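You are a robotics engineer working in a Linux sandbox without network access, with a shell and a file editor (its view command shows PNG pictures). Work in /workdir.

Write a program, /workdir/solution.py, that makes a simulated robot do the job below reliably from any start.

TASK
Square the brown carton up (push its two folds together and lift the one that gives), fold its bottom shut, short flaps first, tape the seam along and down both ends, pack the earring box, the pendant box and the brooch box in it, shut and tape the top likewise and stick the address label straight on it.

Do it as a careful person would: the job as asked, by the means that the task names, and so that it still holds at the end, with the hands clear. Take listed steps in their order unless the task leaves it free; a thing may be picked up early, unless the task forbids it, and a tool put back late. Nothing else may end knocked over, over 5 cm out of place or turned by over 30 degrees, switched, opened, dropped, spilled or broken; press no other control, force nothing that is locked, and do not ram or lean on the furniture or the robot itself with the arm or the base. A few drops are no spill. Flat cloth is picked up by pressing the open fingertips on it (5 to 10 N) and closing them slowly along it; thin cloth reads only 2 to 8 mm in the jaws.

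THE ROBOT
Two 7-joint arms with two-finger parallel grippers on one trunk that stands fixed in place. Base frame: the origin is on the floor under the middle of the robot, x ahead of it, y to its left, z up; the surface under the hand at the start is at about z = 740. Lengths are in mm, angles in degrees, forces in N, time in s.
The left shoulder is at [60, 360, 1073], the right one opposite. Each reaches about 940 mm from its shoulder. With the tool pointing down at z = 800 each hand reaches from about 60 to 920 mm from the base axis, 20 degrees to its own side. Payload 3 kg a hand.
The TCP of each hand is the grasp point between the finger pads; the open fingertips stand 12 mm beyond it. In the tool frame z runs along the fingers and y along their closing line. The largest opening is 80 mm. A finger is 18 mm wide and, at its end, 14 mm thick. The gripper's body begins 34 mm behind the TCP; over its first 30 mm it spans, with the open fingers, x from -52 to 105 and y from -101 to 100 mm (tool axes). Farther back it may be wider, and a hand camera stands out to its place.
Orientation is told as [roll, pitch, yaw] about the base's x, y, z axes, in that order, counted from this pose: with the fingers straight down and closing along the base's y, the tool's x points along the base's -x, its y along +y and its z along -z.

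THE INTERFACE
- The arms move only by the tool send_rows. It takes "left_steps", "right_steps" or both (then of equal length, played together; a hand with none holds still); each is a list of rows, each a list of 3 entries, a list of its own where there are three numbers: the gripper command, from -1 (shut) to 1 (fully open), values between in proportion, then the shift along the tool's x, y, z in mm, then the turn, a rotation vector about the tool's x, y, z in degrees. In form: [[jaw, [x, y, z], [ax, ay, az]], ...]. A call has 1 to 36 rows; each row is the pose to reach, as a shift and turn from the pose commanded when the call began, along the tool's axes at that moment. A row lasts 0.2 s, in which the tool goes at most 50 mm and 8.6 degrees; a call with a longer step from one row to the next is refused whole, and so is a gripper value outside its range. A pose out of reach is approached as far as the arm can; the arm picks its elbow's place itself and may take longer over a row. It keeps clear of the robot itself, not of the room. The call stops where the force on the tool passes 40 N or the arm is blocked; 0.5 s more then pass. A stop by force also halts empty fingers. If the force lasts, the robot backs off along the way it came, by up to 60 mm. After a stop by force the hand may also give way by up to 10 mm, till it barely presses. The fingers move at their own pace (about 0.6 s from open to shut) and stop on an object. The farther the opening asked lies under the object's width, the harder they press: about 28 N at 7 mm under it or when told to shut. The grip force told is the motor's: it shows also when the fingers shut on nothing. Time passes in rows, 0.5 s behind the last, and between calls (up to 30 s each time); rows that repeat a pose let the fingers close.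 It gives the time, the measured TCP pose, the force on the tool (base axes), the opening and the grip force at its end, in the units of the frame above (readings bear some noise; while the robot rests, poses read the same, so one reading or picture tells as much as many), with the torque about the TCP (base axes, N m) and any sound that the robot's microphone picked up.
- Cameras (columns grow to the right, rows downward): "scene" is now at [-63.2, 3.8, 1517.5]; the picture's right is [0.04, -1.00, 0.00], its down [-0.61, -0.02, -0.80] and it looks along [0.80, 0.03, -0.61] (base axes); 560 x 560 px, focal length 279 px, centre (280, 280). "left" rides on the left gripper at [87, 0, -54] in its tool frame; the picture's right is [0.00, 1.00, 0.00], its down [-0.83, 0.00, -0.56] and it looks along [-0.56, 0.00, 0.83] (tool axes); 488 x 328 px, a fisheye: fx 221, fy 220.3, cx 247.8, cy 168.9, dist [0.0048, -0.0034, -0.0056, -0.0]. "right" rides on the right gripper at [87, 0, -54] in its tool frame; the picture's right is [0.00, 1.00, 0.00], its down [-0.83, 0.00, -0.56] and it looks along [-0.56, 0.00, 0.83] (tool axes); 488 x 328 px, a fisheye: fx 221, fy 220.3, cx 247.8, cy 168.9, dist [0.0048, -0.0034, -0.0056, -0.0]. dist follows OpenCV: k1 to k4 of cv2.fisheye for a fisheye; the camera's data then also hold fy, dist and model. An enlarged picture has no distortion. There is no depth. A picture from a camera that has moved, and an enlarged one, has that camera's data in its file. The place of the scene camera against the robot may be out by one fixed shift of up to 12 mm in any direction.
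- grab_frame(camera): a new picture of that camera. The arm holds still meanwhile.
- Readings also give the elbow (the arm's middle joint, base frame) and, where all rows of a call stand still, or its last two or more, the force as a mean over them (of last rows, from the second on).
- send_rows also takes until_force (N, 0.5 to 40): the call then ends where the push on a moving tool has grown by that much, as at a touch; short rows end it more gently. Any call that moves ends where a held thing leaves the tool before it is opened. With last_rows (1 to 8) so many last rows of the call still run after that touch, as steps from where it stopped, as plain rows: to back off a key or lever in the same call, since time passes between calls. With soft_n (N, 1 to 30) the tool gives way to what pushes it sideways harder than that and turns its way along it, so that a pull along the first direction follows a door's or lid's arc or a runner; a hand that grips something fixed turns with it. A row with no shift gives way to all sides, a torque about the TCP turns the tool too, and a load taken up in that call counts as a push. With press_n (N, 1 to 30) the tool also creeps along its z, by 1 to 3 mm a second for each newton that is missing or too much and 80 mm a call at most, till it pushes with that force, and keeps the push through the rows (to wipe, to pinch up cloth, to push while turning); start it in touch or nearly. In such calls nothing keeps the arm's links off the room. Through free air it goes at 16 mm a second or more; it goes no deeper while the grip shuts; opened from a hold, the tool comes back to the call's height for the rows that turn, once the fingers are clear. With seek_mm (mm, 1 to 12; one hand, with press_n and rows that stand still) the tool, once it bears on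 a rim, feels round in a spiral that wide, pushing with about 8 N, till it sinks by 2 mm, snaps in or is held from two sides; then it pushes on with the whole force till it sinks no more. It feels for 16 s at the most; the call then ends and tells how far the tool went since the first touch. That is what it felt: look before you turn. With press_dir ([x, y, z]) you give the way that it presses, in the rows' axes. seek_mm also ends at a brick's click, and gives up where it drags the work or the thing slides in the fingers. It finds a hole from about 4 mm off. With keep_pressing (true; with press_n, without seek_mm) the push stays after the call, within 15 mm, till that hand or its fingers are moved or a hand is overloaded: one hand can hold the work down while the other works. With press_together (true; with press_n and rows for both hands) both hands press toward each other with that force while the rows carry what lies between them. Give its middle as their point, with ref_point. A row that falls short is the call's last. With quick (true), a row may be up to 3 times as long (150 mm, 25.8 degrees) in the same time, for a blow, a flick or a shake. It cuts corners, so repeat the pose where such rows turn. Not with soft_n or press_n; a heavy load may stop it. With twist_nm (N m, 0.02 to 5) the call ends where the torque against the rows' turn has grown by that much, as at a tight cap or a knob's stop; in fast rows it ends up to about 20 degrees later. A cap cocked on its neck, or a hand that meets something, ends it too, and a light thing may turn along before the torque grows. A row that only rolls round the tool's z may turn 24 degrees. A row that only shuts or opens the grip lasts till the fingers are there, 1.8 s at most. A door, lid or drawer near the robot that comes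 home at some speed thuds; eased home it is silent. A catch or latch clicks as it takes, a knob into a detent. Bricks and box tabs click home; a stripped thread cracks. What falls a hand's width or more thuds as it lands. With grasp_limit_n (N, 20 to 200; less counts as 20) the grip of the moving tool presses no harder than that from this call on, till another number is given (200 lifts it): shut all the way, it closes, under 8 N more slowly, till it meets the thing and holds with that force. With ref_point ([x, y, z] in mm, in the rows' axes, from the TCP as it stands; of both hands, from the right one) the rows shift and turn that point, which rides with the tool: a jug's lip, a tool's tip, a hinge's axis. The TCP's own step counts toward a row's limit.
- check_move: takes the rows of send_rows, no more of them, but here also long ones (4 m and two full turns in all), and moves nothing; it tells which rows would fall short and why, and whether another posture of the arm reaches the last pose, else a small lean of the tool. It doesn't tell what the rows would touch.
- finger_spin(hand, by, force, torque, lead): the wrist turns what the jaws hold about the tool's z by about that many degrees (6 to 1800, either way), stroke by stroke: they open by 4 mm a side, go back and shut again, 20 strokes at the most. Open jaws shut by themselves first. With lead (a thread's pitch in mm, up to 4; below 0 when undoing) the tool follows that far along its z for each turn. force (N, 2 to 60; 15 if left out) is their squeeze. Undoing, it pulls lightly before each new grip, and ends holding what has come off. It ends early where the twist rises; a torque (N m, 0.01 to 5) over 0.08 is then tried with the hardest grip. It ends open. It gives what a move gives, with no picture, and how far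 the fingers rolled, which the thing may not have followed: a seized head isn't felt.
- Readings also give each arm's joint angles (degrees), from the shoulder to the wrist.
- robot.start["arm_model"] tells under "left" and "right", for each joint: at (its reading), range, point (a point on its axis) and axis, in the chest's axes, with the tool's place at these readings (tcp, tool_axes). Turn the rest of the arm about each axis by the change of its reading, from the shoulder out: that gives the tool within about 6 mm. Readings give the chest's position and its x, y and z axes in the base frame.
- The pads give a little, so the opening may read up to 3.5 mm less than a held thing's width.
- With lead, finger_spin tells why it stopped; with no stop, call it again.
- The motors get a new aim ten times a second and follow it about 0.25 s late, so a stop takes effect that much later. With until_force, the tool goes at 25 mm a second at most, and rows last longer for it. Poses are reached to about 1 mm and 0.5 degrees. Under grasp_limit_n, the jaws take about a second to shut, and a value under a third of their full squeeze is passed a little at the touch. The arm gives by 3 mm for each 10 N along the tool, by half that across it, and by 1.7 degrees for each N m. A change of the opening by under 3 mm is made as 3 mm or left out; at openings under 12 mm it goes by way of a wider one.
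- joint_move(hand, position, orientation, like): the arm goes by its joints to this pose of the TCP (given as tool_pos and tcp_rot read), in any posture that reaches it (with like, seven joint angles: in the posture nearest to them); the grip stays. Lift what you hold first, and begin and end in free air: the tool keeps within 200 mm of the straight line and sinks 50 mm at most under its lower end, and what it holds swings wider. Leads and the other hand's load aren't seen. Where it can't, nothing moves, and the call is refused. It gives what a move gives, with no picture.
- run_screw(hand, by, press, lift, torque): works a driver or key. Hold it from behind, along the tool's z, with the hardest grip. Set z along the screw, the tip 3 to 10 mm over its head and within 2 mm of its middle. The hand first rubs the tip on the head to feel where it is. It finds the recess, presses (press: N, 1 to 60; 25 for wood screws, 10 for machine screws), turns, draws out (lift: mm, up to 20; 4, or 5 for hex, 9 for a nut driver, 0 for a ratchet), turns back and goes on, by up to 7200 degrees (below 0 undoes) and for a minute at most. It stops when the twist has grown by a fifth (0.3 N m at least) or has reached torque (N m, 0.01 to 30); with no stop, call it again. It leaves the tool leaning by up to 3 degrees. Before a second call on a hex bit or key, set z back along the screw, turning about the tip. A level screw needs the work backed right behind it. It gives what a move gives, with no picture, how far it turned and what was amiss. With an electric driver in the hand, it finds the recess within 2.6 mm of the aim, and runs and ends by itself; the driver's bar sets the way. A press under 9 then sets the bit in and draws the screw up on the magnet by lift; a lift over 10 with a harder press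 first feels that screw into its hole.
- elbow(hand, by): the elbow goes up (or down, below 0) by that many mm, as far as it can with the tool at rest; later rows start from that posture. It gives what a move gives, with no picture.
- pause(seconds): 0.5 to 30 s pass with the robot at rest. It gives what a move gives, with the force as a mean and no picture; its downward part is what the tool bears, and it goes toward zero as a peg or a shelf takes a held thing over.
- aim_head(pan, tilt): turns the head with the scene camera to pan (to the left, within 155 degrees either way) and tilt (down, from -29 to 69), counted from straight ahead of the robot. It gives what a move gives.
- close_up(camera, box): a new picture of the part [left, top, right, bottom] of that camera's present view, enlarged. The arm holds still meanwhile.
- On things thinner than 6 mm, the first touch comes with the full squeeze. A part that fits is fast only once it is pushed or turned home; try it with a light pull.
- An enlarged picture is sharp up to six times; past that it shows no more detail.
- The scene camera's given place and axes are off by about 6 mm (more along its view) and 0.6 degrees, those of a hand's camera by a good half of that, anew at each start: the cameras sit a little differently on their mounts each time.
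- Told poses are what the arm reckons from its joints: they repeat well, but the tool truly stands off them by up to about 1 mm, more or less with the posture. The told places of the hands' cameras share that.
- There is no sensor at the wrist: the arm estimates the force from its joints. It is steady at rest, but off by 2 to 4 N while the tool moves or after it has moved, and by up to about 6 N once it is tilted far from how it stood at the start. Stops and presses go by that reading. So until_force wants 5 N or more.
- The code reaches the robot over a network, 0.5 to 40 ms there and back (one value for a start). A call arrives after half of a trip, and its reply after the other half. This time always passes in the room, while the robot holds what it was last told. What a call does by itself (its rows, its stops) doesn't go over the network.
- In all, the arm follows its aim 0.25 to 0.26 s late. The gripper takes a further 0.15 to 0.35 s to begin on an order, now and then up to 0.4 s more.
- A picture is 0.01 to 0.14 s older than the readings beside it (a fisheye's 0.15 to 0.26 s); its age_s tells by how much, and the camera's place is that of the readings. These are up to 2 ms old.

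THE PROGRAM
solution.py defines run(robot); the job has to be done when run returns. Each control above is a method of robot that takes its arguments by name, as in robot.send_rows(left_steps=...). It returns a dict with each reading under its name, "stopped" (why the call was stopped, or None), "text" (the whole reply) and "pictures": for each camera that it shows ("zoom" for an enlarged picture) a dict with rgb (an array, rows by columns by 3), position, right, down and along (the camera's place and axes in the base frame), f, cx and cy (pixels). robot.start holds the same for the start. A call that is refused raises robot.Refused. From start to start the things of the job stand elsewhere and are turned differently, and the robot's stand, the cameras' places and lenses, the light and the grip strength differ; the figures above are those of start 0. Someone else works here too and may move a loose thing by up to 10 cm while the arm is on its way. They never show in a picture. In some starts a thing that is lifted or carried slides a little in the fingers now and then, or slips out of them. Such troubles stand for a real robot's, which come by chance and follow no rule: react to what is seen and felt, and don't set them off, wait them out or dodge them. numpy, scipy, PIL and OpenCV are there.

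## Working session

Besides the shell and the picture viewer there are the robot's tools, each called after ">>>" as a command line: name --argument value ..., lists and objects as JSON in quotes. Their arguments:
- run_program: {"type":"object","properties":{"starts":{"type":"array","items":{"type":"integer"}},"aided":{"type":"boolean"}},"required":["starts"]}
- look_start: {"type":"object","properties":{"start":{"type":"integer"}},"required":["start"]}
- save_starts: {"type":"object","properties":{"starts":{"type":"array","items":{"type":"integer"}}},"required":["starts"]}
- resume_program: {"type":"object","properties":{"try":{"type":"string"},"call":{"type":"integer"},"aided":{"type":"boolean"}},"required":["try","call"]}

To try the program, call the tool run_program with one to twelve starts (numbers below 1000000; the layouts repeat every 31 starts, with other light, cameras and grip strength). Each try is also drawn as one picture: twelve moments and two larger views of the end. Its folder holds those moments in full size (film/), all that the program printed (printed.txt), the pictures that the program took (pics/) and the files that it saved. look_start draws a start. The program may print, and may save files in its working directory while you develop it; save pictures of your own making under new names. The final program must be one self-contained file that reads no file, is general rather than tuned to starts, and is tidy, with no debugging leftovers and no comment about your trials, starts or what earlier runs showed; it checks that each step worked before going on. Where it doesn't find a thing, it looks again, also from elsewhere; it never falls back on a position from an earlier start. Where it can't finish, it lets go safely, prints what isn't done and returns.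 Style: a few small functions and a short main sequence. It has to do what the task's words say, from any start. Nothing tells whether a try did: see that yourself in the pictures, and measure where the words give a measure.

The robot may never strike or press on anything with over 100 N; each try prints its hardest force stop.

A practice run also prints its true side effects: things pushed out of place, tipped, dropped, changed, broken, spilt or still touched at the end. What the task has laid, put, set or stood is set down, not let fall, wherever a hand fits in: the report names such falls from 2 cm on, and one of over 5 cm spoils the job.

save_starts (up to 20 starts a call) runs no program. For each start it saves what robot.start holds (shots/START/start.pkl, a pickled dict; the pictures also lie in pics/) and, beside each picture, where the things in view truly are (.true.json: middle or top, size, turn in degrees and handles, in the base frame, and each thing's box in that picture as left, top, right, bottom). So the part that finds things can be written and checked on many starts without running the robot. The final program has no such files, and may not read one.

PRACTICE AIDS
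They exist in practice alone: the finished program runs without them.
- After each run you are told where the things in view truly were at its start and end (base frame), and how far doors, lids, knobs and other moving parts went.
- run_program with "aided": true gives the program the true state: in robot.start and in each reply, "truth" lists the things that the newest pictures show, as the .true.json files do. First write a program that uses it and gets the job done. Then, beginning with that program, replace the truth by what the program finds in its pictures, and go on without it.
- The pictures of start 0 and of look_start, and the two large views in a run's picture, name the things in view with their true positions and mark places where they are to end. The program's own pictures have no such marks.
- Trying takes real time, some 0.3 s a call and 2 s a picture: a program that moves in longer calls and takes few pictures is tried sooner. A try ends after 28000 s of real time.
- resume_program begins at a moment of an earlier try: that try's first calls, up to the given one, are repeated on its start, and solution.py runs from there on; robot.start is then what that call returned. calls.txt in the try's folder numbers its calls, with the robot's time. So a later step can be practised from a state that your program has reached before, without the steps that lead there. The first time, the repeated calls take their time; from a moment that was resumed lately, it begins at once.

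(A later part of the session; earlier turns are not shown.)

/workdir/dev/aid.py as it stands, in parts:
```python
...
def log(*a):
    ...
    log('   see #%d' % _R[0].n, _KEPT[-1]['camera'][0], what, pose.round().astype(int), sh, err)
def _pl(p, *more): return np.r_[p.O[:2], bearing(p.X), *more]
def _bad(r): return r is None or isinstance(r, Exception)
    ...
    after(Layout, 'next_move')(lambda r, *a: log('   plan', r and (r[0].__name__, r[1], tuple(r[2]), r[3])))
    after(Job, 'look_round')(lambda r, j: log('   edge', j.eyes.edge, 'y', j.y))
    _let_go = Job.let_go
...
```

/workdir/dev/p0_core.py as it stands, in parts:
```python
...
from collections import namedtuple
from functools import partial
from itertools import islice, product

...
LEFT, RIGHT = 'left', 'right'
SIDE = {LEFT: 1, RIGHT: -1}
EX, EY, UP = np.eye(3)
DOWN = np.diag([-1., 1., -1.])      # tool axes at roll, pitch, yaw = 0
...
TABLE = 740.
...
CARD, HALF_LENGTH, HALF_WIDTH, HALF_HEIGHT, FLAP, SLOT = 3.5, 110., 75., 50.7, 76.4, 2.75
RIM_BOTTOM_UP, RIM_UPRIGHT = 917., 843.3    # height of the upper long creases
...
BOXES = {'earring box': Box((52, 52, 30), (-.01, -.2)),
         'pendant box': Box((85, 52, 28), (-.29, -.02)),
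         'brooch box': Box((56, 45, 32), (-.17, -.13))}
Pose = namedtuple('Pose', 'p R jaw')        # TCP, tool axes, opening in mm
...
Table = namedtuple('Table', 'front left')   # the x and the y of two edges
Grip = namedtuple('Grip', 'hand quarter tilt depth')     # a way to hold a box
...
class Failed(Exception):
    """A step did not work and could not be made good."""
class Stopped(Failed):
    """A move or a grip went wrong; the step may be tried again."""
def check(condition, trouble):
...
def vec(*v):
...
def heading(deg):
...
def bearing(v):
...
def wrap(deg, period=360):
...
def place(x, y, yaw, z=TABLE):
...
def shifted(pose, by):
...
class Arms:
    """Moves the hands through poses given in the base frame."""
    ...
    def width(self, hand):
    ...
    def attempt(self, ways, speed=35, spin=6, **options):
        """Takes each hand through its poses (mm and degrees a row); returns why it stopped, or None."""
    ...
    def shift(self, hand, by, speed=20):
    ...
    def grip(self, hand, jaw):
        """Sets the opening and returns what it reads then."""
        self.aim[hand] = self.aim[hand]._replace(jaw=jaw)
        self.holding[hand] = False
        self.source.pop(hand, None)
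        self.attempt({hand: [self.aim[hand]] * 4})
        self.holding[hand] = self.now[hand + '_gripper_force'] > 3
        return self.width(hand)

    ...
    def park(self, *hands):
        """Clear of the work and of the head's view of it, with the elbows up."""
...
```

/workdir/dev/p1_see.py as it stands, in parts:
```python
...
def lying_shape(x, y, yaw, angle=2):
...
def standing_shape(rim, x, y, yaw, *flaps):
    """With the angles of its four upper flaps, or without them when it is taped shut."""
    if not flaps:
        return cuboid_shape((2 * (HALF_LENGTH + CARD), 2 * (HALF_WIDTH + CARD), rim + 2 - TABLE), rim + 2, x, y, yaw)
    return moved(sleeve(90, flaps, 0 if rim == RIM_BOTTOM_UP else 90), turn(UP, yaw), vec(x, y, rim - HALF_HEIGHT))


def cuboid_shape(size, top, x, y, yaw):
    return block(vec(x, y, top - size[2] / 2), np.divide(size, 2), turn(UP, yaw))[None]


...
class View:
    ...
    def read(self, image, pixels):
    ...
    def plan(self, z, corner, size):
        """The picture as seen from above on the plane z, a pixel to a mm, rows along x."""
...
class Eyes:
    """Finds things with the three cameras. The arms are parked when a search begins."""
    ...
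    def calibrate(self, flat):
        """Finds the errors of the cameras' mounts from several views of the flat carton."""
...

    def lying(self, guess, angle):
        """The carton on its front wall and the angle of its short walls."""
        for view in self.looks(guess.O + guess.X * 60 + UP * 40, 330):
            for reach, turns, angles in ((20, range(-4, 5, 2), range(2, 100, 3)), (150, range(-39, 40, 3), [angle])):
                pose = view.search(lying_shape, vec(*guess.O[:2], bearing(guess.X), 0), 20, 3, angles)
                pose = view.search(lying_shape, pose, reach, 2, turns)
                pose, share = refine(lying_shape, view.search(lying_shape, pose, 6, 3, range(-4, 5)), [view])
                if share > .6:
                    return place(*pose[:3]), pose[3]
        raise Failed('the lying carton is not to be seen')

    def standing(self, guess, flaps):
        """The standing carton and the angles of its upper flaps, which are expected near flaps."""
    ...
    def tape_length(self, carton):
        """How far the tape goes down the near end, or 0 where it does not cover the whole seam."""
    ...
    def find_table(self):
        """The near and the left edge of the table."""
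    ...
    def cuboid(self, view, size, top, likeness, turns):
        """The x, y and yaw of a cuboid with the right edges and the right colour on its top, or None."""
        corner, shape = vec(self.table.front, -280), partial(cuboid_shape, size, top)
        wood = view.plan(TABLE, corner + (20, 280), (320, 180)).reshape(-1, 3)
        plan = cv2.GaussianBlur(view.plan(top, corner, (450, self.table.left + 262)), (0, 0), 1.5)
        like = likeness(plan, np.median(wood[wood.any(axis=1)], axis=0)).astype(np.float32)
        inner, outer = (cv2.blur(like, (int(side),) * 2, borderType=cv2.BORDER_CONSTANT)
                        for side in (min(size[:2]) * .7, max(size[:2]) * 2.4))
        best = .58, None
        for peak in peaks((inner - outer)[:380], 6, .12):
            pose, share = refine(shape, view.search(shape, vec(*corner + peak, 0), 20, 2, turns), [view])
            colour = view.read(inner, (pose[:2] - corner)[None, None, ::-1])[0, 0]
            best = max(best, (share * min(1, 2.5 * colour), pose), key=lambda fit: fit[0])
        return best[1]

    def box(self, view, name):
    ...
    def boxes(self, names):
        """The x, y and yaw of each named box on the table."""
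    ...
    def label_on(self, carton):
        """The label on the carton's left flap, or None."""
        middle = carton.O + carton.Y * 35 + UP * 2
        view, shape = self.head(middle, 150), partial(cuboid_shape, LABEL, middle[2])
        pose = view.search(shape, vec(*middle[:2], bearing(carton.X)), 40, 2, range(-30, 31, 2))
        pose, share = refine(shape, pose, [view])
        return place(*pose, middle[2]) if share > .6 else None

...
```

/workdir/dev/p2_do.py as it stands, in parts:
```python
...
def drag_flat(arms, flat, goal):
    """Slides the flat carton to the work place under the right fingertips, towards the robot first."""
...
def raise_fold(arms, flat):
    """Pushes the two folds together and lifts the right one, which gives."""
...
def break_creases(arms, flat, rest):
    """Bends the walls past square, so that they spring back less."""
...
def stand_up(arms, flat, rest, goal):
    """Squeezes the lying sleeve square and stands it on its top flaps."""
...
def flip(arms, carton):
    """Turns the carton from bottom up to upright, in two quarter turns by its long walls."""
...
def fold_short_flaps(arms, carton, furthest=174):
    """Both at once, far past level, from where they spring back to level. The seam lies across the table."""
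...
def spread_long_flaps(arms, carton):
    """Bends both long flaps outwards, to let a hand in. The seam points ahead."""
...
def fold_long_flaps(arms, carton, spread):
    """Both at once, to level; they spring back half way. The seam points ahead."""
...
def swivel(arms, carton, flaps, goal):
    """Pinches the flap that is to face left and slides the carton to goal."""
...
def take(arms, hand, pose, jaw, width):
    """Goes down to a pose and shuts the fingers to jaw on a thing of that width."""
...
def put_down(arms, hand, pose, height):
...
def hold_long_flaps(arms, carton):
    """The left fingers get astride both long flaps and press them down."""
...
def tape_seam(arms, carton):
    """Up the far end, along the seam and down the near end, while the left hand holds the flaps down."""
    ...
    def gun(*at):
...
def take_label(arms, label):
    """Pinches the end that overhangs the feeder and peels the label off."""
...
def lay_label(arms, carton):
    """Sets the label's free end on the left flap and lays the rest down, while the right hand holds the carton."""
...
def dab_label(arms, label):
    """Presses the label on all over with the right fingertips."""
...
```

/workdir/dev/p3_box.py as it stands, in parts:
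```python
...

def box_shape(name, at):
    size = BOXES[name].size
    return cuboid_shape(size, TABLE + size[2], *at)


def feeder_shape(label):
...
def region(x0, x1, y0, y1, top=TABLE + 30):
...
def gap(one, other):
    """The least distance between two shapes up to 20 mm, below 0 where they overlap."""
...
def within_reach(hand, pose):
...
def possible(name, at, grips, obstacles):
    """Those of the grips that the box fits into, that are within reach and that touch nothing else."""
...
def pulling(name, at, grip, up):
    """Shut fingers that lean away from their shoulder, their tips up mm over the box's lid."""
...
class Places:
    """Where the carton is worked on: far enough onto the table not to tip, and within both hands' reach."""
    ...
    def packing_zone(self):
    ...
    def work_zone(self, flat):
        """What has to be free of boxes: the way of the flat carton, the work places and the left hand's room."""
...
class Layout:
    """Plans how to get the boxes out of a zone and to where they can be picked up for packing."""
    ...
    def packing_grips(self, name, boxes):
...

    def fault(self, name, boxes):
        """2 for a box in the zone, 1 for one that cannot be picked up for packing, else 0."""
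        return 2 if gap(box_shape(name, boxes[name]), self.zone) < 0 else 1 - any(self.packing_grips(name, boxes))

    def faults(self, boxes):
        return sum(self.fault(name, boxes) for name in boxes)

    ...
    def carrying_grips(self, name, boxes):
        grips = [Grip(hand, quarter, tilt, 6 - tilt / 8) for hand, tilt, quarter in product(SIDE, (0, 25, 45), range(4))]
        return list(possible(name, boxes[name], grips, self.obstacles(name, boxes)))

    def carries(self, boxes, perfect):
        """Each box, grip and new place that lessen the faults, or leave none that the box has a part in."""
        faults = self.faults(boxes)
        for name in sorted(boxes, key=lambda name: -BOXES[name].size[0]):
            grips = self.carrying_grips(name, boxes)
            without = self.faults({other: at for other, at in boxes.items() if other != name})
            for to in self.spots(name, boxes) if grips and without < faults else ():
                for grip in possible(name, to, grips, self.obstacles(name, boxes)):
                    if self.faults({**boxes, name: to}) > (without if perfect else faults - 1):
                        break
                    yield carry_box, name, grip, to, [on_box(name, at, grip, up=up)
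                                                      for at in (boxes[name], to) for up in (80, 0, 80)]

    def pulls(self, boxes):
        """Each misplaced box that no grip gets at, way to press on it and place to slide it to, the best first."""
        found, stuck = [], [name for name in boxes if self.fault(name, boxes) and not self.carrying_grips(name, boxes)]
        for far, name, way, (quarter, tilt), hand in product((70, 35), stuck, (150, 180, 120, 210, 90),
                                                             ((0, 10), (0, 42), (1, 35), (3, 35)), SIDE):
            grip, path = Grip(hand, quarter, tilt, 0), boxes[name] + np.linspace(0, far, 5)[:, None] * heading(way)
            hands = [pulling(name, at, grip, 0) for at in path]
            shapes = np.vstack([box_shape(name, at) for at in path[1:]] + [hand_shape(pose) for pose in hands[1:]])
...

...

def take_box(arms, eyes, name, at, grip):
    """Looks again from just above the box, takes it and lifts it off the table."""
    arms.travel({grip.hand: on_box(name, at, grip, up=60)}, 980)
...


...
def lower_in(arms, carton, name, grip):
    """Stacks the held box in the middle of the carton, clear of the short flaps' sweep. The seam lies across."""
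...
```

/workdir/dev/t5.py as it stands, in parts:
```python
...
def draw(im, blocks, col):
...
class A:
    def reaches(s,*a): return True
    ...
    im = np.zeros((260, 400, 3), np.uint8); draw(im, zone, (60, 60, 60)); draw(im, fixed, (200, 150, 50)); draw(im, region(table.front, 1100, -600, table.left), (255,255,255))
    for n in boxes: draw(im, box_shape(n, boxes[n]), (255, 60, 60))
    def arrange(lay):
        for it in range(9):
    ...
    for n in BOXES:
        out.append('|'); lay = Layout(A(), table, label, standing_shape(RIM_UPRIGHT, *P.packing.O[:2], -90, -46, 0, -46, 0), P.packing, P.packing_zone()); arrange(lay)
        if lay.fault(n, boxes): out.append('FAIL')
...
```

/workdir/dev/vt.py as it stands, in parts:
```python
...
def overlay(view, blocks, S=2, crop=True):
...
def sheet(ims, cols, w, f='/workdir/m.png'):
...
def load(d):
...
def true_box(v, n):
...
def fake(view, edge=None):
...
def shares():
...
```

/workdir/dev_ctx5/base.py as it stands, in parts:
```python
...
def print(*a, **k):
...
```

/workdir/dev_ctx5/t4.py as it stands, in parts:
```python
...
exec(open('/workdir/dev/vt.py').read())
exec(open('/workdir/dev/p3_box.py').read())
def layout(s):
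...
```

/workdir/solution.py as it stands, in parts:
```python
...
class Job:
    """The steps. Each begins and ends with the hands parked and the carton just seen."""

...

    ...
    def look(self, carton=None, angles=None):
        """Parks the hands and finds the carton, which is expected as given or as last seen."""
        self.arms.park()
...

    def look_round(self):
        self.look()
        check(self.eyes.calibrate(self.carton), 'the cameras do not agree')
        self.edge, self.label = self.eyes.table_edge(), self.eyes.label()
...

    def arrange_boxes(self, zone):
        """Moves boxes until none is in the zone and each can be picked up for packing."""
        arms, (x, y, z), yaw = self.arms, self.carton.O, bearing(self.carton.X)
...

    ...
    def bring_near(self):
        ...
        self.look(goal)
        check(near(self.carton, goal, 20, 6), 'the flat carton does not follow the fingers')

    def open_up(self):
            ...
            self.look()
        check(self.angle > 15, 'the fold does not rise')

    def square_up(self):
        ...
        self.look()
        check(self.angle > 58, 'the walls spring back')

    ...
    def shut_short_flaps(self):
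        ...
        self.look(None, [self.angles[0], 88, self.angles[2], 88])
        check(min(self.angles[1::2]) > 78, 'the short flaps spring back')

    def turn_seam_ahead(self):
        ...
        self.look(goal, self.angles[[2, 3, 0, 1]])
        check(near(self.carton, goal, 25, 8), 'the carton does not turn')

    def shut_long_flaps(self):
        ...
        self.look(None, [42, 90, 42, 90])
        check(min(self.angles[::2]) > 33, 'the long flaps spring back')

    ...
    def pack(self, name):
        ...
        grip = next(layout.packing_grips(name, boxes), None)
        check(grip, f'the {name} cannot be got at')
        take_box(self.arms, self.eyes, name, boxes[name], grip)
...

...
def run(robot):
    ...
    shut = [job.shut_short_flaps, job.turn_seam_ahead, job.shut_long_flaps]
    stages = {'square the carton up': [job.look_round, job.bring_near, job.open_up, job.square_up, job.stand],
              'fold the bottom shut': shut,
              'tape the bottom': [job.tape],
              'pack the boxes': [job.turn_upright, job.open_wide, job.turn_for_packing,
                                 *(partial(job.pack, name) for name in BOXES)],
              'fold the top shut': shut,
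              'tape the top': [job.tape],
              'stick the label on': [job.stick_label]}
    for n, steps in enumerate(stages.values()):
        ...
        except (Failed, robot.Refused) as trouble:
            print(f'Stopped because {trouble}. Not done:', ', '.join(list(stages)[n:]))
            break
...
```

View /workdir/m.png

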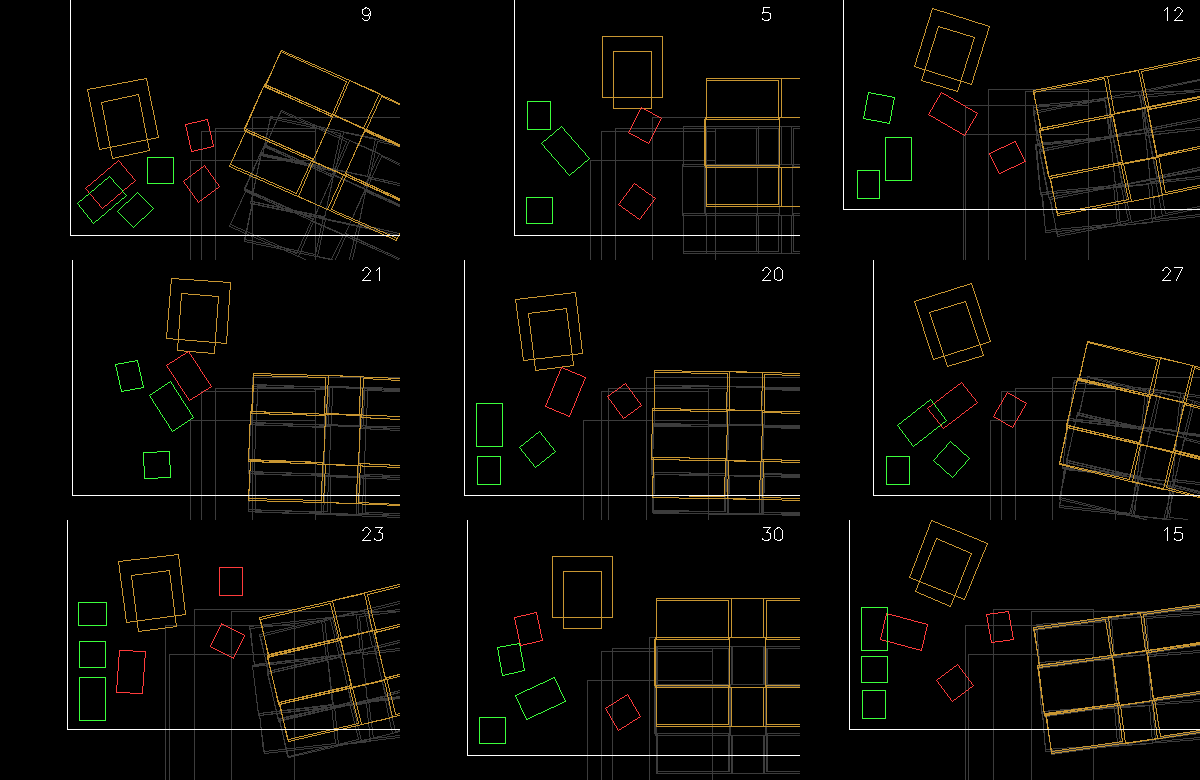

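```bash
cd /workdir && python3 - <<'EOF'
s=open('dev/p3_box.py').read()
a=s.index('    def fault(self'); b=s.index('    def faults(self')
s=s[:a]+'''    def fault(self, name, boxes):
        """Counts 2 for a box in the zone, else 1 if it cannot be picked up for packing; 2 more if it is stuck there."""
        fault = 2 if gap(box_shape(name, boxes[name]), self.zone) < 0 else 1 - any(self.packing_grips(name, boxes))
        return fault + 2 * (fault and not any(self.carrying_grips(name, boxes)))

'''+s[b:]
s=s.replace("return list(possible(name, boxes[name], grips, self.obstacles(name, boxes)))","return possible(name, boxes[name], grips, self.obstacles(name, boxes))")
s=s.replace("grips = self.carrying_grips(name, boxes)\n","grips = list(self.carrying_grips(name, boxes))\n")
a=s.index('    def pulls(self'); b=s.index('def take_box')
s=s[:a]+'''    def pulls(self, boxes, names, most):
        """Each way to press on one of the named boxes and slide it that leaves at most so many faults, the best first."""
        found = []
        for far, name, way in product((70, 35), names, (150, 180, 120, 210, 90, 240)):
            path, obstacles = boxes[name] + np.linspace(0, far, 5)[:, None] * heading(way), self.obstacles(name, boxes)
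            if (path[-1][0] > self.table.front + 50 and path[-1][1] < self.table.left - 50
                    and gap(np.vstack([box_shape(name, at) for at in path[1:]]), obstacles) > 2):
                faults = self.faults({**boxes, name: path[-1]})
                for (quarter, tilt), hand in product(PULLS if faults <= most else (), SIDE):
                    grip = Grip(hand, quarter, tilt, 0)
                    hands = [pulling(name, at, grip, 0) for at in path]
                    if within_reach(hand, hands[0]) and gap(np.vstack([*map(hand_shape, hands)]), obstacles) > 5:
                        found.append((faults, (pull_box, name, grip, path[-1], [shifted(hands[0], UP * 80), *hands])))
        yield from (pull for _, pull in sorted(found, key=lambda pull: pull[0]))

    def next_move(self, boxes):
        """The best move that the arm can make, or None."""
        faults, walled_in = self.faults(boxes), [name for name, at in boxes.items() if self.fault(name, {name: at}) > 2]
        for kind in (self.pulls(boxes, walled_in, faults + 1), self.carries(boxes, True), self.carries(boxes, False),
                     self.pulls(boxes, boxes, faults - 1)) if faults else ():
            for move, name, grip, to, way in islice(kind, 25):
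                if self.arms.reaches(grip.hand, way):
                    return move, name, grip, to
        return None


'''+s[b:]
s=s.replace("\n\n\ndef box_shape","\nPULLS = (0, 10), (2, 10), (0, 42), (1, 35), (3, 35)     # the camera's quarter and the fingers' tilt\n\n\ndef box_shape",1)
open('dev/p3_box.py','w').write(s)
s=open('dev/t5.py').read()
s=s.replace("    for n in boxes: draw(im, box_shape(n, boxes[n]), (255, 60, 60))\n","""    rs = np.random.RandomState(int(os.environ.get('SEED', 0)) * 100 + s)
    def disturb(carton):
        if 'SEED' not in os.environ: return
        for _ in range(30):
            n = list(boxes)[rs.randint(len(boxes))]; at = boxes[n] + heading(rs.uniform(0, 360)) * rs.uniform(30, 100) + (0, 0, rs.uniform(-15, 15))
            obs = np.vstack([feeder_shape(label), carton, region(table.front + 390, 1200, -600, 600), region(0, 1200, table.left, 900), region(0, table.front, -600, 900)] + [box_shape(*o) for o in boxes.items() if o[0] != n])
            if gap(box_shape(n, at), obs) > 8: boxes[n] = at; return
    disturb(lying_shape(*flat.O[:2], bearing(flat.X)))
    for n in boxes: draw(im, box_shape(n, boxes[n]), (255, 60, 60))
""")
s=s.replace("        out.append('|'); lay =","        if n[0] == 'e': disturb(standing_shape(RIM_UPRIGHT, *P.packing.O[:2], -90, -46, 0, -46, 0))\n        out.append('|'); lay =")
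open('dev/t5.py','w').write(s)
EOF
python3 dev/t5.py | cut -d' ' -f1,3- | tr '\n' ';'; for k in 1 2 3 4; do echo; echo seed $k; SEED=$k python3 dev/t5.py | grep -E "LEFT|FAIL| [0-9][0-9]+s|[5-9]s"; done
```

```text
0 ear:l0 | | | | 0s;1 pen:l0 bro:l0 ear:l25 | | | | 0s;2 bro:l45 ear:l0 | | | | 0s;3 bro:l0 ear:l0 | | | | 0s;4 bro:l0 | | | | 0s;5 bro:PULLl10 bro:l0 ear:l0 | | | | 1s;6 pen:PULLr35 bro:l25 pen:r45 | | | | 1s;7 bro:l25 ear:l0 | | | | 0s;8 bro:l25 ear:l0 | | | | 0s;9 pen:PULLl10 pen:r25 bro:r45 ear:l0 | | | | 1s;10 bro:l0 ear:l0 | | | | 0s;11 ear:l25 | | | | 0s;12 pen:PULLl10 pen:l0 bro:l0 | | | | 1s;13 bro:l0 | | | | 0s;14 pen:PULLr42 pen:PULLr42 pen:PULLr10 ear:l0 pen:PULLr10 pen:l0 | | | | 1s;15 pen:PULLl10 bro:l25 ear:l0 | | | | 0s;16 pen:l0 bro:r25 ear:l0 | | | | 0s;17 bro:l0 ear:l0 | | | | 0s;18 pen:l0 bro:l0 ear:l0 | | | | 0s;19 ear:l0 | | | | 0s;20 pen:PULLl10 bro:l0 | | | | 0s;21 pen:PULLl10 | | | | 1s;22 pen:l25 bro:l0 ear:l25 | | | | 0s;23 ear:PULLr10 bro:PULLr42 pen:l0 bro:l45 ear:l0 | | | | 2s;24 pen:l45 ear:l0 | | | | 0s;25 bro:l25 | | | | 0s;26 pen:l0 bro:l0 ear:l0 | | | | 0s;27 pen:PULLl10 bro:l0 | | | | 0s;28 pen:PULLl10 pen:l25 ear:l0 | | | | 0s;29 pen:PULLr42 pen:l0 bro:l0 | | | | 0s;30 bro:PULLl10 ear:l0 | | | | 0s;
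seed 1
19 -138 ear:l0 | | LEFT[0, 3, 0] | bro:l0 | 0s

seed 2
12 -126 pen:PULLl10 pen:l0 bro:l0 | | LEFT[3, 0, 0] FAIL | | 1s
20 -167 pen:PULLl10 bro:l0 | | pen:PULLl35 pen:PULLl35 pen:PULLl35 pen:PULLl35 LEFT[0, 3, 0] | pen:PULLl35 | 5s

seed 3
23 -138 ear:PULLr10 bro:PULLr42 pen:l0 bro:l45 ear:l0 | | LEFT[3, 0, 0] FAIL | | 2s

seed 4
6 -180 bro:l25 pen:r25 | | LEFT[0, 3, 0] | pen:PULLl35 | 3s
9 -180 pen:PULLl10 bro:PULLr42 pen:r25 bro:l25 ear:l0 | | LEFT[0, 3, 0] | bro:PULLl10 | 3s
23 -138 ear:PULLr10 pen:l0 bro:r45 ear:l0 | | LEFT[0, 0, 3] | LEFT[0, 3] | LEFT[3] FAIL 6s
```

```bash
cd /workdir && cat > dev/p4_job.py <<'EOF'


# --------------------------------------------------------------------- job

def near(carton, goal, mm, degrees):
    return np.linalg.norm(carton.O - goal.O) < mm and abs(wrap(bearing(carton.X) - bearing(goal.X), 180)) < degrees


class Job:
    """The steps. Each begins and ends with the hands parked and the carton just seen."""

    def __init__(self, robot):
        self.arms = Arms(robot)
        self.eyes = Eyes(self.arms)
        self.carton = place(700, -200, -90)     # the middle of the first search
        self.angles = [2]                       # of its walls while it lies, then of its upper flaps
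        self.places = self.label = None
        self.unpacked = list(BOXES)

    def do(self, step):
        """Tries a step until its checks hold."""
        for tries_left in range(4, -1, -1):
            try:
                return step()
            except (Stopped, self.arms.robot.Refused):
                self.let_go()
                if not tries_left:
                    raise
                self.look()

    def let_go(self):
        """Backs both hands off, puts what they carry back where it was and parks them."""
        arms = self.arms
        for hand in SIDE:
            if hand not in arms.source or arms.now[hand + '_gripper_force'] < 3 or arms.width(hand) < 10:
                arms.grip(hand, arms.width(hand) + 12)
            arms.attempt({hand: shifted(arms.aim[hand], UP * 30 - arms.aim[hand].R[:, 2] * 30)}, 8)
        for hand, pose in list(arms.source.items()):
            put_down(arms, hand, pose, 1000)
        arms.park()

    def look(self, carton=None, angles=None):
        """Parks the hands and finds the carton, which is expected as given or as last seen."""
        self.arms.park()
        carton = carton or self.carton
        find = self.eyes.lying if carton.O[2] == TABLE else self.eyes.standing
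        self.carton, self.angles = find(carton, self.angles if angles is None else angles)

    def look_round(self):
        self.look()
        check(self.eyes.calibrate(self.carton), 'the cameras do not agree')
        self.eyes.find_table()
        self.label = self.eyes.label()
        self.places = Places(self.eyes.table, self.eyes.gun())
        self.look()

    def arrange_boxes(self, zone):
        """Moves boxes until none is in the zone and each can be picked up for packing."""
        for _ in range(10):
            layout = Layout(self.arms, self.eyes.table, self.label, carton_shape(self.carton, self.angles),
                            self.places.packing, zone)
            boxes = self.eyes.boxes(self.unpacked)
            planned = layout.next_move(boxes)
            if not planned:
                return layout, boxes
            move, name, grip, to = planned
            move(self.arms, self.eyes, name, boxes[name], grip, to)
            self.look()
        raise Stopped('the boxes do not come out of the way')

    def make_room(self):
        self.arrange_boxes(self.places.work_zone(self.carton if self.carton.O[2] == TABLE else self.places.flat))

    def bring_near(self):
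        self.make_room()
        drag_flat(self.arms, self.carton, self.places.flat)
        self.look(self.places.flat)
        check(near(self.carton, self.places.flat, 20, 6), 'the flat carton does not follow the fingers')

    def open_up(self):
        self.make_room()
        if self.angles[0] < 15:
            raise_fold(self.arms, self.carton)
            self.look()
        check(self.angles[0] > 15, 'the fold does not rise')

    def square_up(self):
        if self.angles[0] < 58:
            break_creases(self.arms, self.carton, self.angles[0])
            self.look()
        check(self.angles[0] > 58, 'the walls spring back')

    def stand(self):
        self.make_room()
        stand_up(self.arms, self.carton, self.angles[0], self.places.across.O[:2])
        self.look(self.places.across, [0] * 4)

    def shut_short_flaps(self):
        fold_short_flaps(self.arms, self.carton)
        self.look(None, [self.angles[0], 88, self.angles[2], 88])
        check(min(self.angles[1::2]) > 78, 'the short flaps spring back')

    def turn_to(self, goal):
        swivel(self.arms, self.carton, self.angles, goal)
        self.look(goal, [np.mean(self.angles[::2]), np.mean(self.angles[1::2])] * 2)
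        check(near(self.carton, goal, 20, 6), 'the carton does not turn')

    def turn_seam_ahead(self):
        self.turn_to(self.places.ahead(self.carton.O[2]))

    def shut_long_flaps(self):
        fold_long_flaps(self.arms, self.carton, max(0, -min(self.angles[::2])))
        self.look(None, [42, 90, 42, 90])
        check(min(self.angles[::2]) > 33, 'the long flaps spring back')

    def tape(self):
        arms, home = self.arms, self.eyes.gun()
        aside = Pose(vec(620, home.p[1], 1000), DOWN, 0)
        take(arms, RIGHT, home, 0, 22)
        arms.move({RIGHT: aside}, 25)
        self.carton, self.angles = self.eyes.standing(self.carton, self.angles)
        hold_long_flaps(arms, self.carton)
        tape_seam(arms, self.carton)
        arms.move({RIGHT: aside}, 25)
        put_down(arms, RIGHT, home, 0)
        arms.park()
        check(self.eyes.tape_length(self.carton) > 30, 'the tape does not run along the seam and down the end')
        self.look(None, [])

    def turn_upright(self):
        self.make_room()
        flip(self.arms, self.carton)
        self.look(self.carton._replace(O=vec(*self.carton.O[:2], RIM_UPRIGHT)), [0] * 4)

    def open_wide(self):
        spread_long_flaps(self.arms, self.carton)
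        self.look(None, [-46, 0, -46, 0])
        check(max(self.angles[::2]) < -35, 'the long flaps spring back')

    def turn_for_packing(self):
        self.make_room()
        self.turn_to(self.places.packing)

    def pack(self, name):
        if not near(self.carton, self.places.packing, 20, 6):
            self.turn_for_packing()
        layout, boxes = self.arrange_boxes(self.places.packing_zone())
        grip = next(layout.packing_grips(name, boxes), None)
        if not grip:
            self.turn_seam_ahead()
            raise Stopped(f'the {name} cannot be got at')
        take_box(self.arms, self.eyes, name, boxes[name], grip)
        self.arms.shift(LEFT, UP * 190, 25)
        self.carton, self.angles = self.eyes.standing(self.carton, self.angles)
        lower_in(self.arms, self.carton, name, grip)
        self.unpacked.remove(name)
        self.look()

    def put_label_on(self):
        if not self.eyes.label_on(self.carton):
            take_label(self.arms, self.eyes.label())
            lay_label(self.arms, self.carton)
            self.look()
            check(self.eyes.label_on(self.carton), 'the label is not on the carton')

    def press_label(self):
        label = self.eyes.label_on(self.carton)
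        check(label, 'the label is not on the carton')
        dab_label(self.arms, label)
        self.look()
        label = self.eyes.label_on(self.carton)
        if not (label and near(label, self.carton, 60, 5)):
            raise Failed('the label does not lie straight on the carton')


def run(robot):
    job = Job(robot)
    shut = [job.shut_short_flaps, job.turn_seam_ahead, job.shut_long_flaps]
    stages = {'square the carton up': [job.look_round, job.bring_near, job.open_up, job.square_up, job.stand],
              'fold the bottom shut': shut,
              'tape the bottom': [job.tape],
              'pack the boxes': [job.turn_upright, job.open_wide, *(partial(job.pack, name) for name in BOXES)],
              'fold the top shut': shut,
              'tape the top': [job.tape],
              'stick the label on': [job.put_label_on, job.press_label]}
    for n, steps in enumerate(stages.values()):
        try:
            for step in steps:
                job.do(step)
        except (Failed, robot.Refused) as trouble:
            print(f'Stopped because {trouble}. Not done:', ', '.join(list(stages)[n:]))
            with suppress(Failed, robot.Refused):
                job.let_go()
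            return
    print('The carton is packed, taped and labelled.')
EOF
python3 - <<'EOF'
def rep(a,b):
    global s
    assert s.count(a)==1,(s.count(a),a); s=s.replace(a,b)
s=open('dev/p0_core.py').read()
rep("from functools import partial\n","from contextlib import suppress\nfrom functools import partial\n")
open('dev/p0_core.py','w').write(s)
s=open('dev/p1_see.py').read()
rep('''    def lying(self, guess, angle):
        """The carton on its front wall and the angle of its short walls."""''','''    def lying(self, guess, last):
        """The carton on its front wall and the angle of its short walls, which was last."""''')
rep("range(-39, 40, 3), [angle])","range(-39, 40, 3), last)")
rep("return place(*pose[:3]), pose[3]\n","return place(*pose[:3]), pose[3:]\n")
rep('''def cuboid_shape(''','''def carton_shape(carton, angles):
    (x, y, z), yaw = carton.O, bearing(carton.X)
    return lying_shape(x, y, yaw, *angles) if z == TABLE else standing_shape(z, x, y, yaw, *angles)


def cuboid_shape(''')
open('dev/p1_see.py','w').write(s)
s=open('dev/aid.py').read()
rep("def _pl(p, *more): return np.r_[p.O[:2], bearing(p.X), *more]","def _pl(p, more=()): return np.r_[p.O[:2], bearing(p.X), list(more)]")
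rep("log('   edge', j.eyes.edge, 'y', j.y)","log('   table', j.eyes.table, j.places and j.places.flat.O)")
open('dev/aid.py','w').write(s)
EOF
cat > final.sh <<'EOF'
#!/bin/bash
cd /workdir/dev; cat p0_core.py p1_see.py p2_do.py p3_box.py p4_job.py > /workdir/solution.py; python3 -c "exec(open('/workdir/solution.py').read())"
EOF
chmod +x final.sh; ./mp.sh
cat > dev/t8.py <<'EOF'
exec(open('/workdir/dev/vt.py').read())
for d,tb in (('058_start1',(582,360)),('058_start6',(530,261)),('058_start9',(532,309)),('058_start18',(532,211)),('057_start21',(532,302))):
    V=load('runs/'+d); last=None; out=[]
    for v in V:
        names=[t[0] for t in v['told']]; e=fake(v['view']); e.table=Table(*tb); shares()
        if 'box' in ' '.join(names) and (v['camera']=='scene' or v['n'] in (64,65,68,69) and d.endswith('t1')):
            key=str([true_box(v,n) is not None and (true_box(v,n)//5).tolist() for n in BOXES])+v['camera']
            if key==last: continue
            last=key
            for n in BOXES:
                if n in names:
                    p=e.box(v['view'],n); t=true_box(v,n); sh=shares()
                    r='NONE' if p is None else 'ok' if t is None or np.abs(p-t)[:2].max()<4.5 else 'BAD'
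                    if r!='ok': print(d[4:],v['n'],v['camera'][0],n[:3],r,sh,p,t)
                    else: out.append(max(sh))
        if 'address label' in names:
            print(d[4:],'label',e.label().O,shares())
        if v['n']==21: e.find_table(); print(e.table)
        for what,pose,sh,rim in v['told'][-1:]:
            if what=='lying' and v['n']>25 and (pose[3]>5 or v['n']<35):
                r=e.lying(place(*pose[:3]),[2]); print('  lying',pose,r[0].O[:2],r[1],shares())
            if what=='standing' and min(pose[3:])>75:
                c=place(*pose[:3],rim); r=e.standing(c,[]); t=v['truth']['brown carton']; print('  shut',v['n'],pose,r[0].O[:2],round(bearing(r[0].X),1),shares(),'true',np.round(t['centre'][:2]),t['yaw'],'tape',e.tape_length(r[0]),'label',(lambda l:l and (l.O,round(bearing(l.X),1)))(e.label_on(r[0])),shares())
            elif what=='standing' and pose[3]>30: print('  untaped',e.tape_length(place(*pose[:3],rim)))
    print(d,'box shares',min(out),max(out))
EOF
time python3 dev/t8.py | cut -c1-220
```

```text
Table(front=586, left=360)
start1 label [909.2 178.  815. ] [0.8, 0.8, 0.75, 0.8, 0.75, 0.72]
  lying [ 710.6 -148.9  -64.     2. ] [ 710.6 -148.9] [2.] [0.73]
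start1 61 s bro NONE [0.46, 0.38, 0.46, 0.36, 0.33, 0.35] None [682. 318.   0.]
058_start1 box shares 0.72 0.96
Table(front=534, left=261)
start6 label [839.9  35.4 815. ] [0.96, 0.67, 0.46, 0.5, 0.96, 0.41]
  lying [ 730.5 -253.7  -99.2    2. ] [ 730.5 -253.7] [2.] [0.89]
  lying [ 624.7 -181.9  -90.4   24.5] [ 624.7 -181.9] [24.5] [0.8]
  lying [ 624.2 -178.8  -90.4   77.3] [ 624.2 -178.8] [77.3] [0.77]
  untaped 0
  untaped 0
  shut 180 [ 626.7 -182.1   -0.4   92.2   90.    86.   100.1] [ 628. -182.] -0.6 [0.62] true [ 630. -105.] 180.0 tape 62 label None [0.56]
  untaped 0
  untaped 0
  shut 334 [ 633.1 -175.4    0.6   86.5   90.8   91.8   99.9] [ 629.  -175.1] 0.5 [0.75] true [ 636. -253.] -180.0 tape 70 label None [0.36]
start6 label [839.9  35.4 815. ] [0.96, 0.96, 0.46, 0.54, 0.73, 0.96]
  shut 349 [ 633.2 -175.6    0.6   86.5   79.6   91.2   76.6] [ 628.9 -175.3] 0.5 [0.72] true [ 637. -253.] -180.0 tape 0 label (array([ 632.4, -142.3,  845.3]), np.float64(0.5)) [1.0]
  shut 359 [ 637.1 -179.6    0.5   86.6   85.6   91.9   77.3] [ 633.4 -179.2] 0.4 [0.66] true [ 640. -257.] -180.0 tape 0 label (array([ 636.3, -146.2,  845.3]), np.float64(0.4)) [1.0]
058_start6 box shares 0.72 0.99
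Table(front=536, left=309)
start9 label [748.  197.5 815. ] [0.9, 0.9, 0.38, 0.5, 0.48, 0.9]
  lying [ 741.  -160.4 -114.5    1.9] [ 741.  -160.4] [1.9] [0.88]
058_start9 box shares 0.65 0.89
Table(front=537, left=211)
start18 label [857.4  11.2 815. ] [0.8, 0.8, 0.8, 0.81, 0.51, 0.39]
  lying [ 731.9 -294.9  -95.2    1.9] [ 731.9 -294.9] [1.9] [0.84]
058_start18 box shares 0.67 0.97
Table(front=535, left=310)
start21 label [873.3  53.4 815. ] [0.8, 0.8, 0.46, 0.5, 0.5, 0.8]
  lying [ 643.  -160.   -92.6    2. ] [ 643. -160.] [2.] [0.88]
  lying [ 623.8 -180.9  -90.8   24.9] [ 623.7 -180.9] [24.9] [0.79]
  lying [ 623.7 -179.6  -91.1   75.5] [ 623.7 -179.6] [75.5] [0.72]
  untaped 0
  untaped 0
  shut 160 [ 632.4 -181.    -1.    95.    90.    87.2   99.4] [ 629.1 -179.7] -1.1 [0.61] true [ 636. -104.] 179.0 tape 58 label (array([ 585. , -118.4,  919. ]), np.float64(-1.0)) [0.62]
  untaped 0
  untaped 0
  shut 328 [ 633.6 -178.8   -0.5   86.3   90.9   91.9   99.7] [ 629.8 -178. ] -0.5 [0.65] true [ 636. -256.] 179.0 tape 70 label None [0.31]
start21 label [873.6  53.4 815. ] [0.7, 0.8, 0.81, 0.5, 0.46, 0.5]
  shut 343 [ 633.6 -179.    -0.3   86.5   92.1   92.    76.5] [ 629.6 -178.2] -0.3 [0.61] true [ 636. -256.] 180.0 tape 0 label (array([ 637.2, -145.7,  845.3]), np.float64(-1.0)) [1.0]
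  shut 353 [ 636.5 -181.2   -0.4   86.    93.    91.7   76.8] [ 642.2 -180.5] -0.2 [0.59] true [ 639. -258.] 180.0 tape 0 label (array([ 640.4, -147.8,  845.3]), np.float64(-1.0)) [1.0]
057_start21 box shares 0.8 0.96
real	1m21.097s
user	1m20.723s
sys	0m3.111s
```

```bash
cd /workdir && cat > dev/t13.py <<'EOF'
exec(open('/workdir/dev/vt.py').read())
v=[v for v in load('runs/058_start1') if v['n']==61][0]; view=v['view']
e=fake(view); e.table=Table(584,360); got={}
_p=peaks
def peaks(im,*a):
    got['im']=im.copy(); r=list(_p(im,*a)); print([(p+(584,-280),round(float(im[tuple(p.astype(int))]),2)) for p in r]); return r
e.box(view,'brooch box')
ims=[view.plan(772,(584,-280),(450,720))[::-1,::-1].astype(np.uint8), np.dstack([np.clip(got['im'][::-1,::-1]*255,0,255).astype(np.uint8)]*3), overlay(view,box_shape('brooch box',true_box(v,'brooch box')),4)]
for d,ns in (('058_start6',(180,334)),('057_start21',(353,))):
  for v in load('runs/'+d):
    if v['n'] in ns:
        rim=v['told'][-1][3]; t=v['truth']['brown carton']; p=v['told'][-1][1]
        ims.append(overlay(v['view'],standing_shape(rim,*p[:3]),2))
sheet(ims,3,400)
EOF
python3 dev/t13.py
```

```text
[(array([ 948., -259.]), 0.71), (array([936.,  39.]), 0.49), (array([934., -34.]), 0.45), (array([935.,   9.]), 0.45), (array([ 930., -234.]), 0.43), (array([933., -90.]), 0.42)]
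```

View /workdir/m.png

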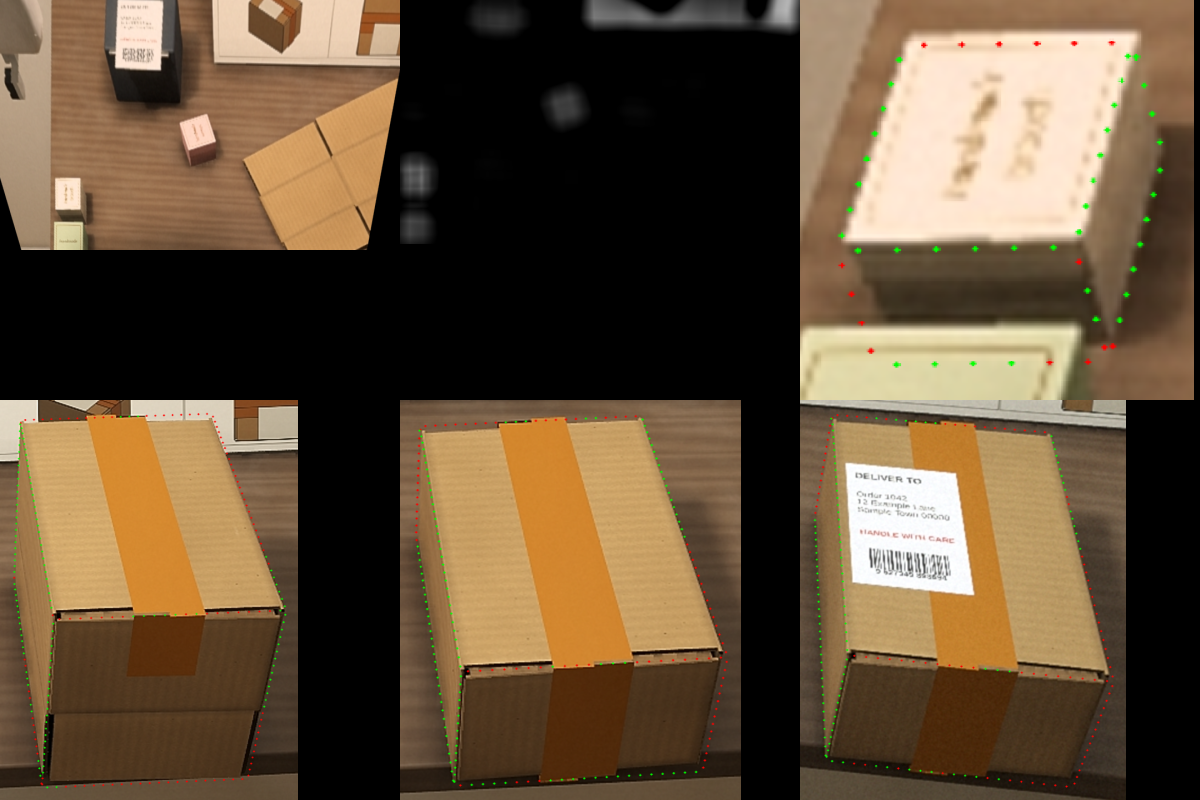

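```bash
cd /workdir && python3 - <<'EOF'
def rep(a,b):
    global s
    assert s.count(a)==1,(s.count(a),a); s=s.replace(a,b)
s=open('dev/p1_see.py').read()
rep("cuboid_shape((2 * (HALF_LENGTH + CARD), 2 * (HALF_WIDTH + CARD), rim + 2 - TABLE), rim + 2, x, y, yaw)","cuboid_shape((2 * (HALF_LENGTH - SLOT), 2 * HALF_WIDTH + CARD, .4), rim + 2, x, y, yaw)")
rep('''"""With the angles of its four upper flaps, or without them when it is taped shut."""''','''"""With the angles of its four upper flaps; without them, only its shut top."""''')
rep('''        inner, outer = (cv2''','''        like = cv2.morphologyEx(like, cv2.MORPH_TOPHAT, np.ones((1, 150)))      # drops the wide placard
        inner, outer = (cv2''')
rep("[:380]","[:360]")
rep("middle[2]) if share > .6 else None","middle[2]) if share > .75 else None")
open('dev/p1_see.py','w').write(s)
EOF
time python3 dev/t8.py | grep -v "untaped\|lying" | cut -c1-220
```

```text
Table(front=586, left=360)
start1 label [909.2 178.  815. ] [0.8, 0.8, 0.75, 0.8, 0.72, 0.48]
058_start1 box shares 0.72 0.96
Table(front=534, left=261)
start6 label [839.9  35.4 815. ] [0.96, 0.67, 0.5, 0.96, 0.41, 0.96]
  shut 180 [ 626.7 -182.1   -0.4   92.2   90.    86.   100.1] [ 629.  -181.3] -0.5 [0.63] true [ 630. -105.] 180.0 tape 64 label None [0.41]
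  shut 334 [ 633.1 -175.4    0.6   86.5   90.8   91.8   99.9] [ 632.8 -175.2] 1.1 [0.69] true [ 636. -253.] -180.0 tape 70 label None [0.44]
start6 label [839.9  35.4 815. ] [0.96, 0.96, 0.54, 0.73, 0.96, 0.96]
  shut 349 [ 633.2 -175.6    0.6   86.5   79.6   91.2   76.6] [ 632.9 -175.4] 1.1 [0.71] true [ 637. -253.] -180.0 tape 0 label (array([ 632.4, -142.3,  845.3]), np.float64(0.5)) [1.0]
  shut 359 [ 637.1 -179.6    0.5   86.6   85.6   91.9   77.3] [ 636.8 -179.3] 1.0 [0.7] true [ 640. -257.] -180.0 tape 0 label (array([ 636.3, -146.2,  845.3]), np.float64(0.4)) [1.0]
058_start6 box shares 0.7 0.99
Table(front=536, left=309)
start9 label [748.  197.5 815. ] [0.9, 0.9, 0.38, 0.5, 0.9, 0.65]
start9 47 s bro BAD [0.65, 0.61, 0.65, 0.56, 0.74, 0.35] [798.3 196.7 100.3] [589. 171. 135.]
start9 60 s bro BAD [0.67, 0.61, 0.67, 0.46, 0.72, 0.35] [798.3 196.6 100.3] [589. 171. 135.]
start9 73 s bro BAD [0.67, 0.61, 0.67, 0.56, 0.74, 0.35] [798.3 196.7 100.3] [589. 171. 135.]
058_start9 box shares 0.65 0.89
Table(front=537, left=211)
start18 label [857.4  11.2 815. ] [0.8, 0.8, 0.8, 0.81, 0.51, 0.39]
058_start18 box shares 0.67 0.97
Table(front=535, left=310)
start21 label [873.3  53.4 815. ] [0.8, 0.8, 0.46, 0.5, 0.36, 0.44]
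  shut 160 [ 632.4 -181.    -1.    95.    90.    87.2   99.4] [ 634.2 -180.7] -1.0 [0.7] true [ 636. -104.] 179.0 tape 64 label None [0.62]
  shut 328 [ 633.6 -178.8   -0.5   86.3   90.9   91.9   99.7] [ 633.7 -178.6] 0.0 [0.66] true [ 636. -256.] 179.0 tape 70 label None [0.39]
start21 label [873.2  53.4 815. ] [0.7, 0.8, 0.5, 0.46, 0.8, 0.8]
  shut 343 [ 633.6 -179.    -0.3   86.5   92.1   92.    76.5] [ 633.4 -178.8] 0.2 [0.68] true [ 636. -256.] 180.0 tape 0 label (array([ 637.2, -145.7,  845.3]), np.float64(-1.0)) [1.0]
  shut 353 [ 636.5 -181.2   -0.4   86.    93.    91.7   76.8] [ 636.7 -180.9] 0.3 [0.65] true [ 639. -258.] 180.0 tape 0 label (array([ 640.4, -147.8,  845.3]), np.float64(-1.0)) [1.0]
057_start21 box shares 0.8 0.96
real	1m14.241s
user	1m14.152s
sys	0m2.743s
```

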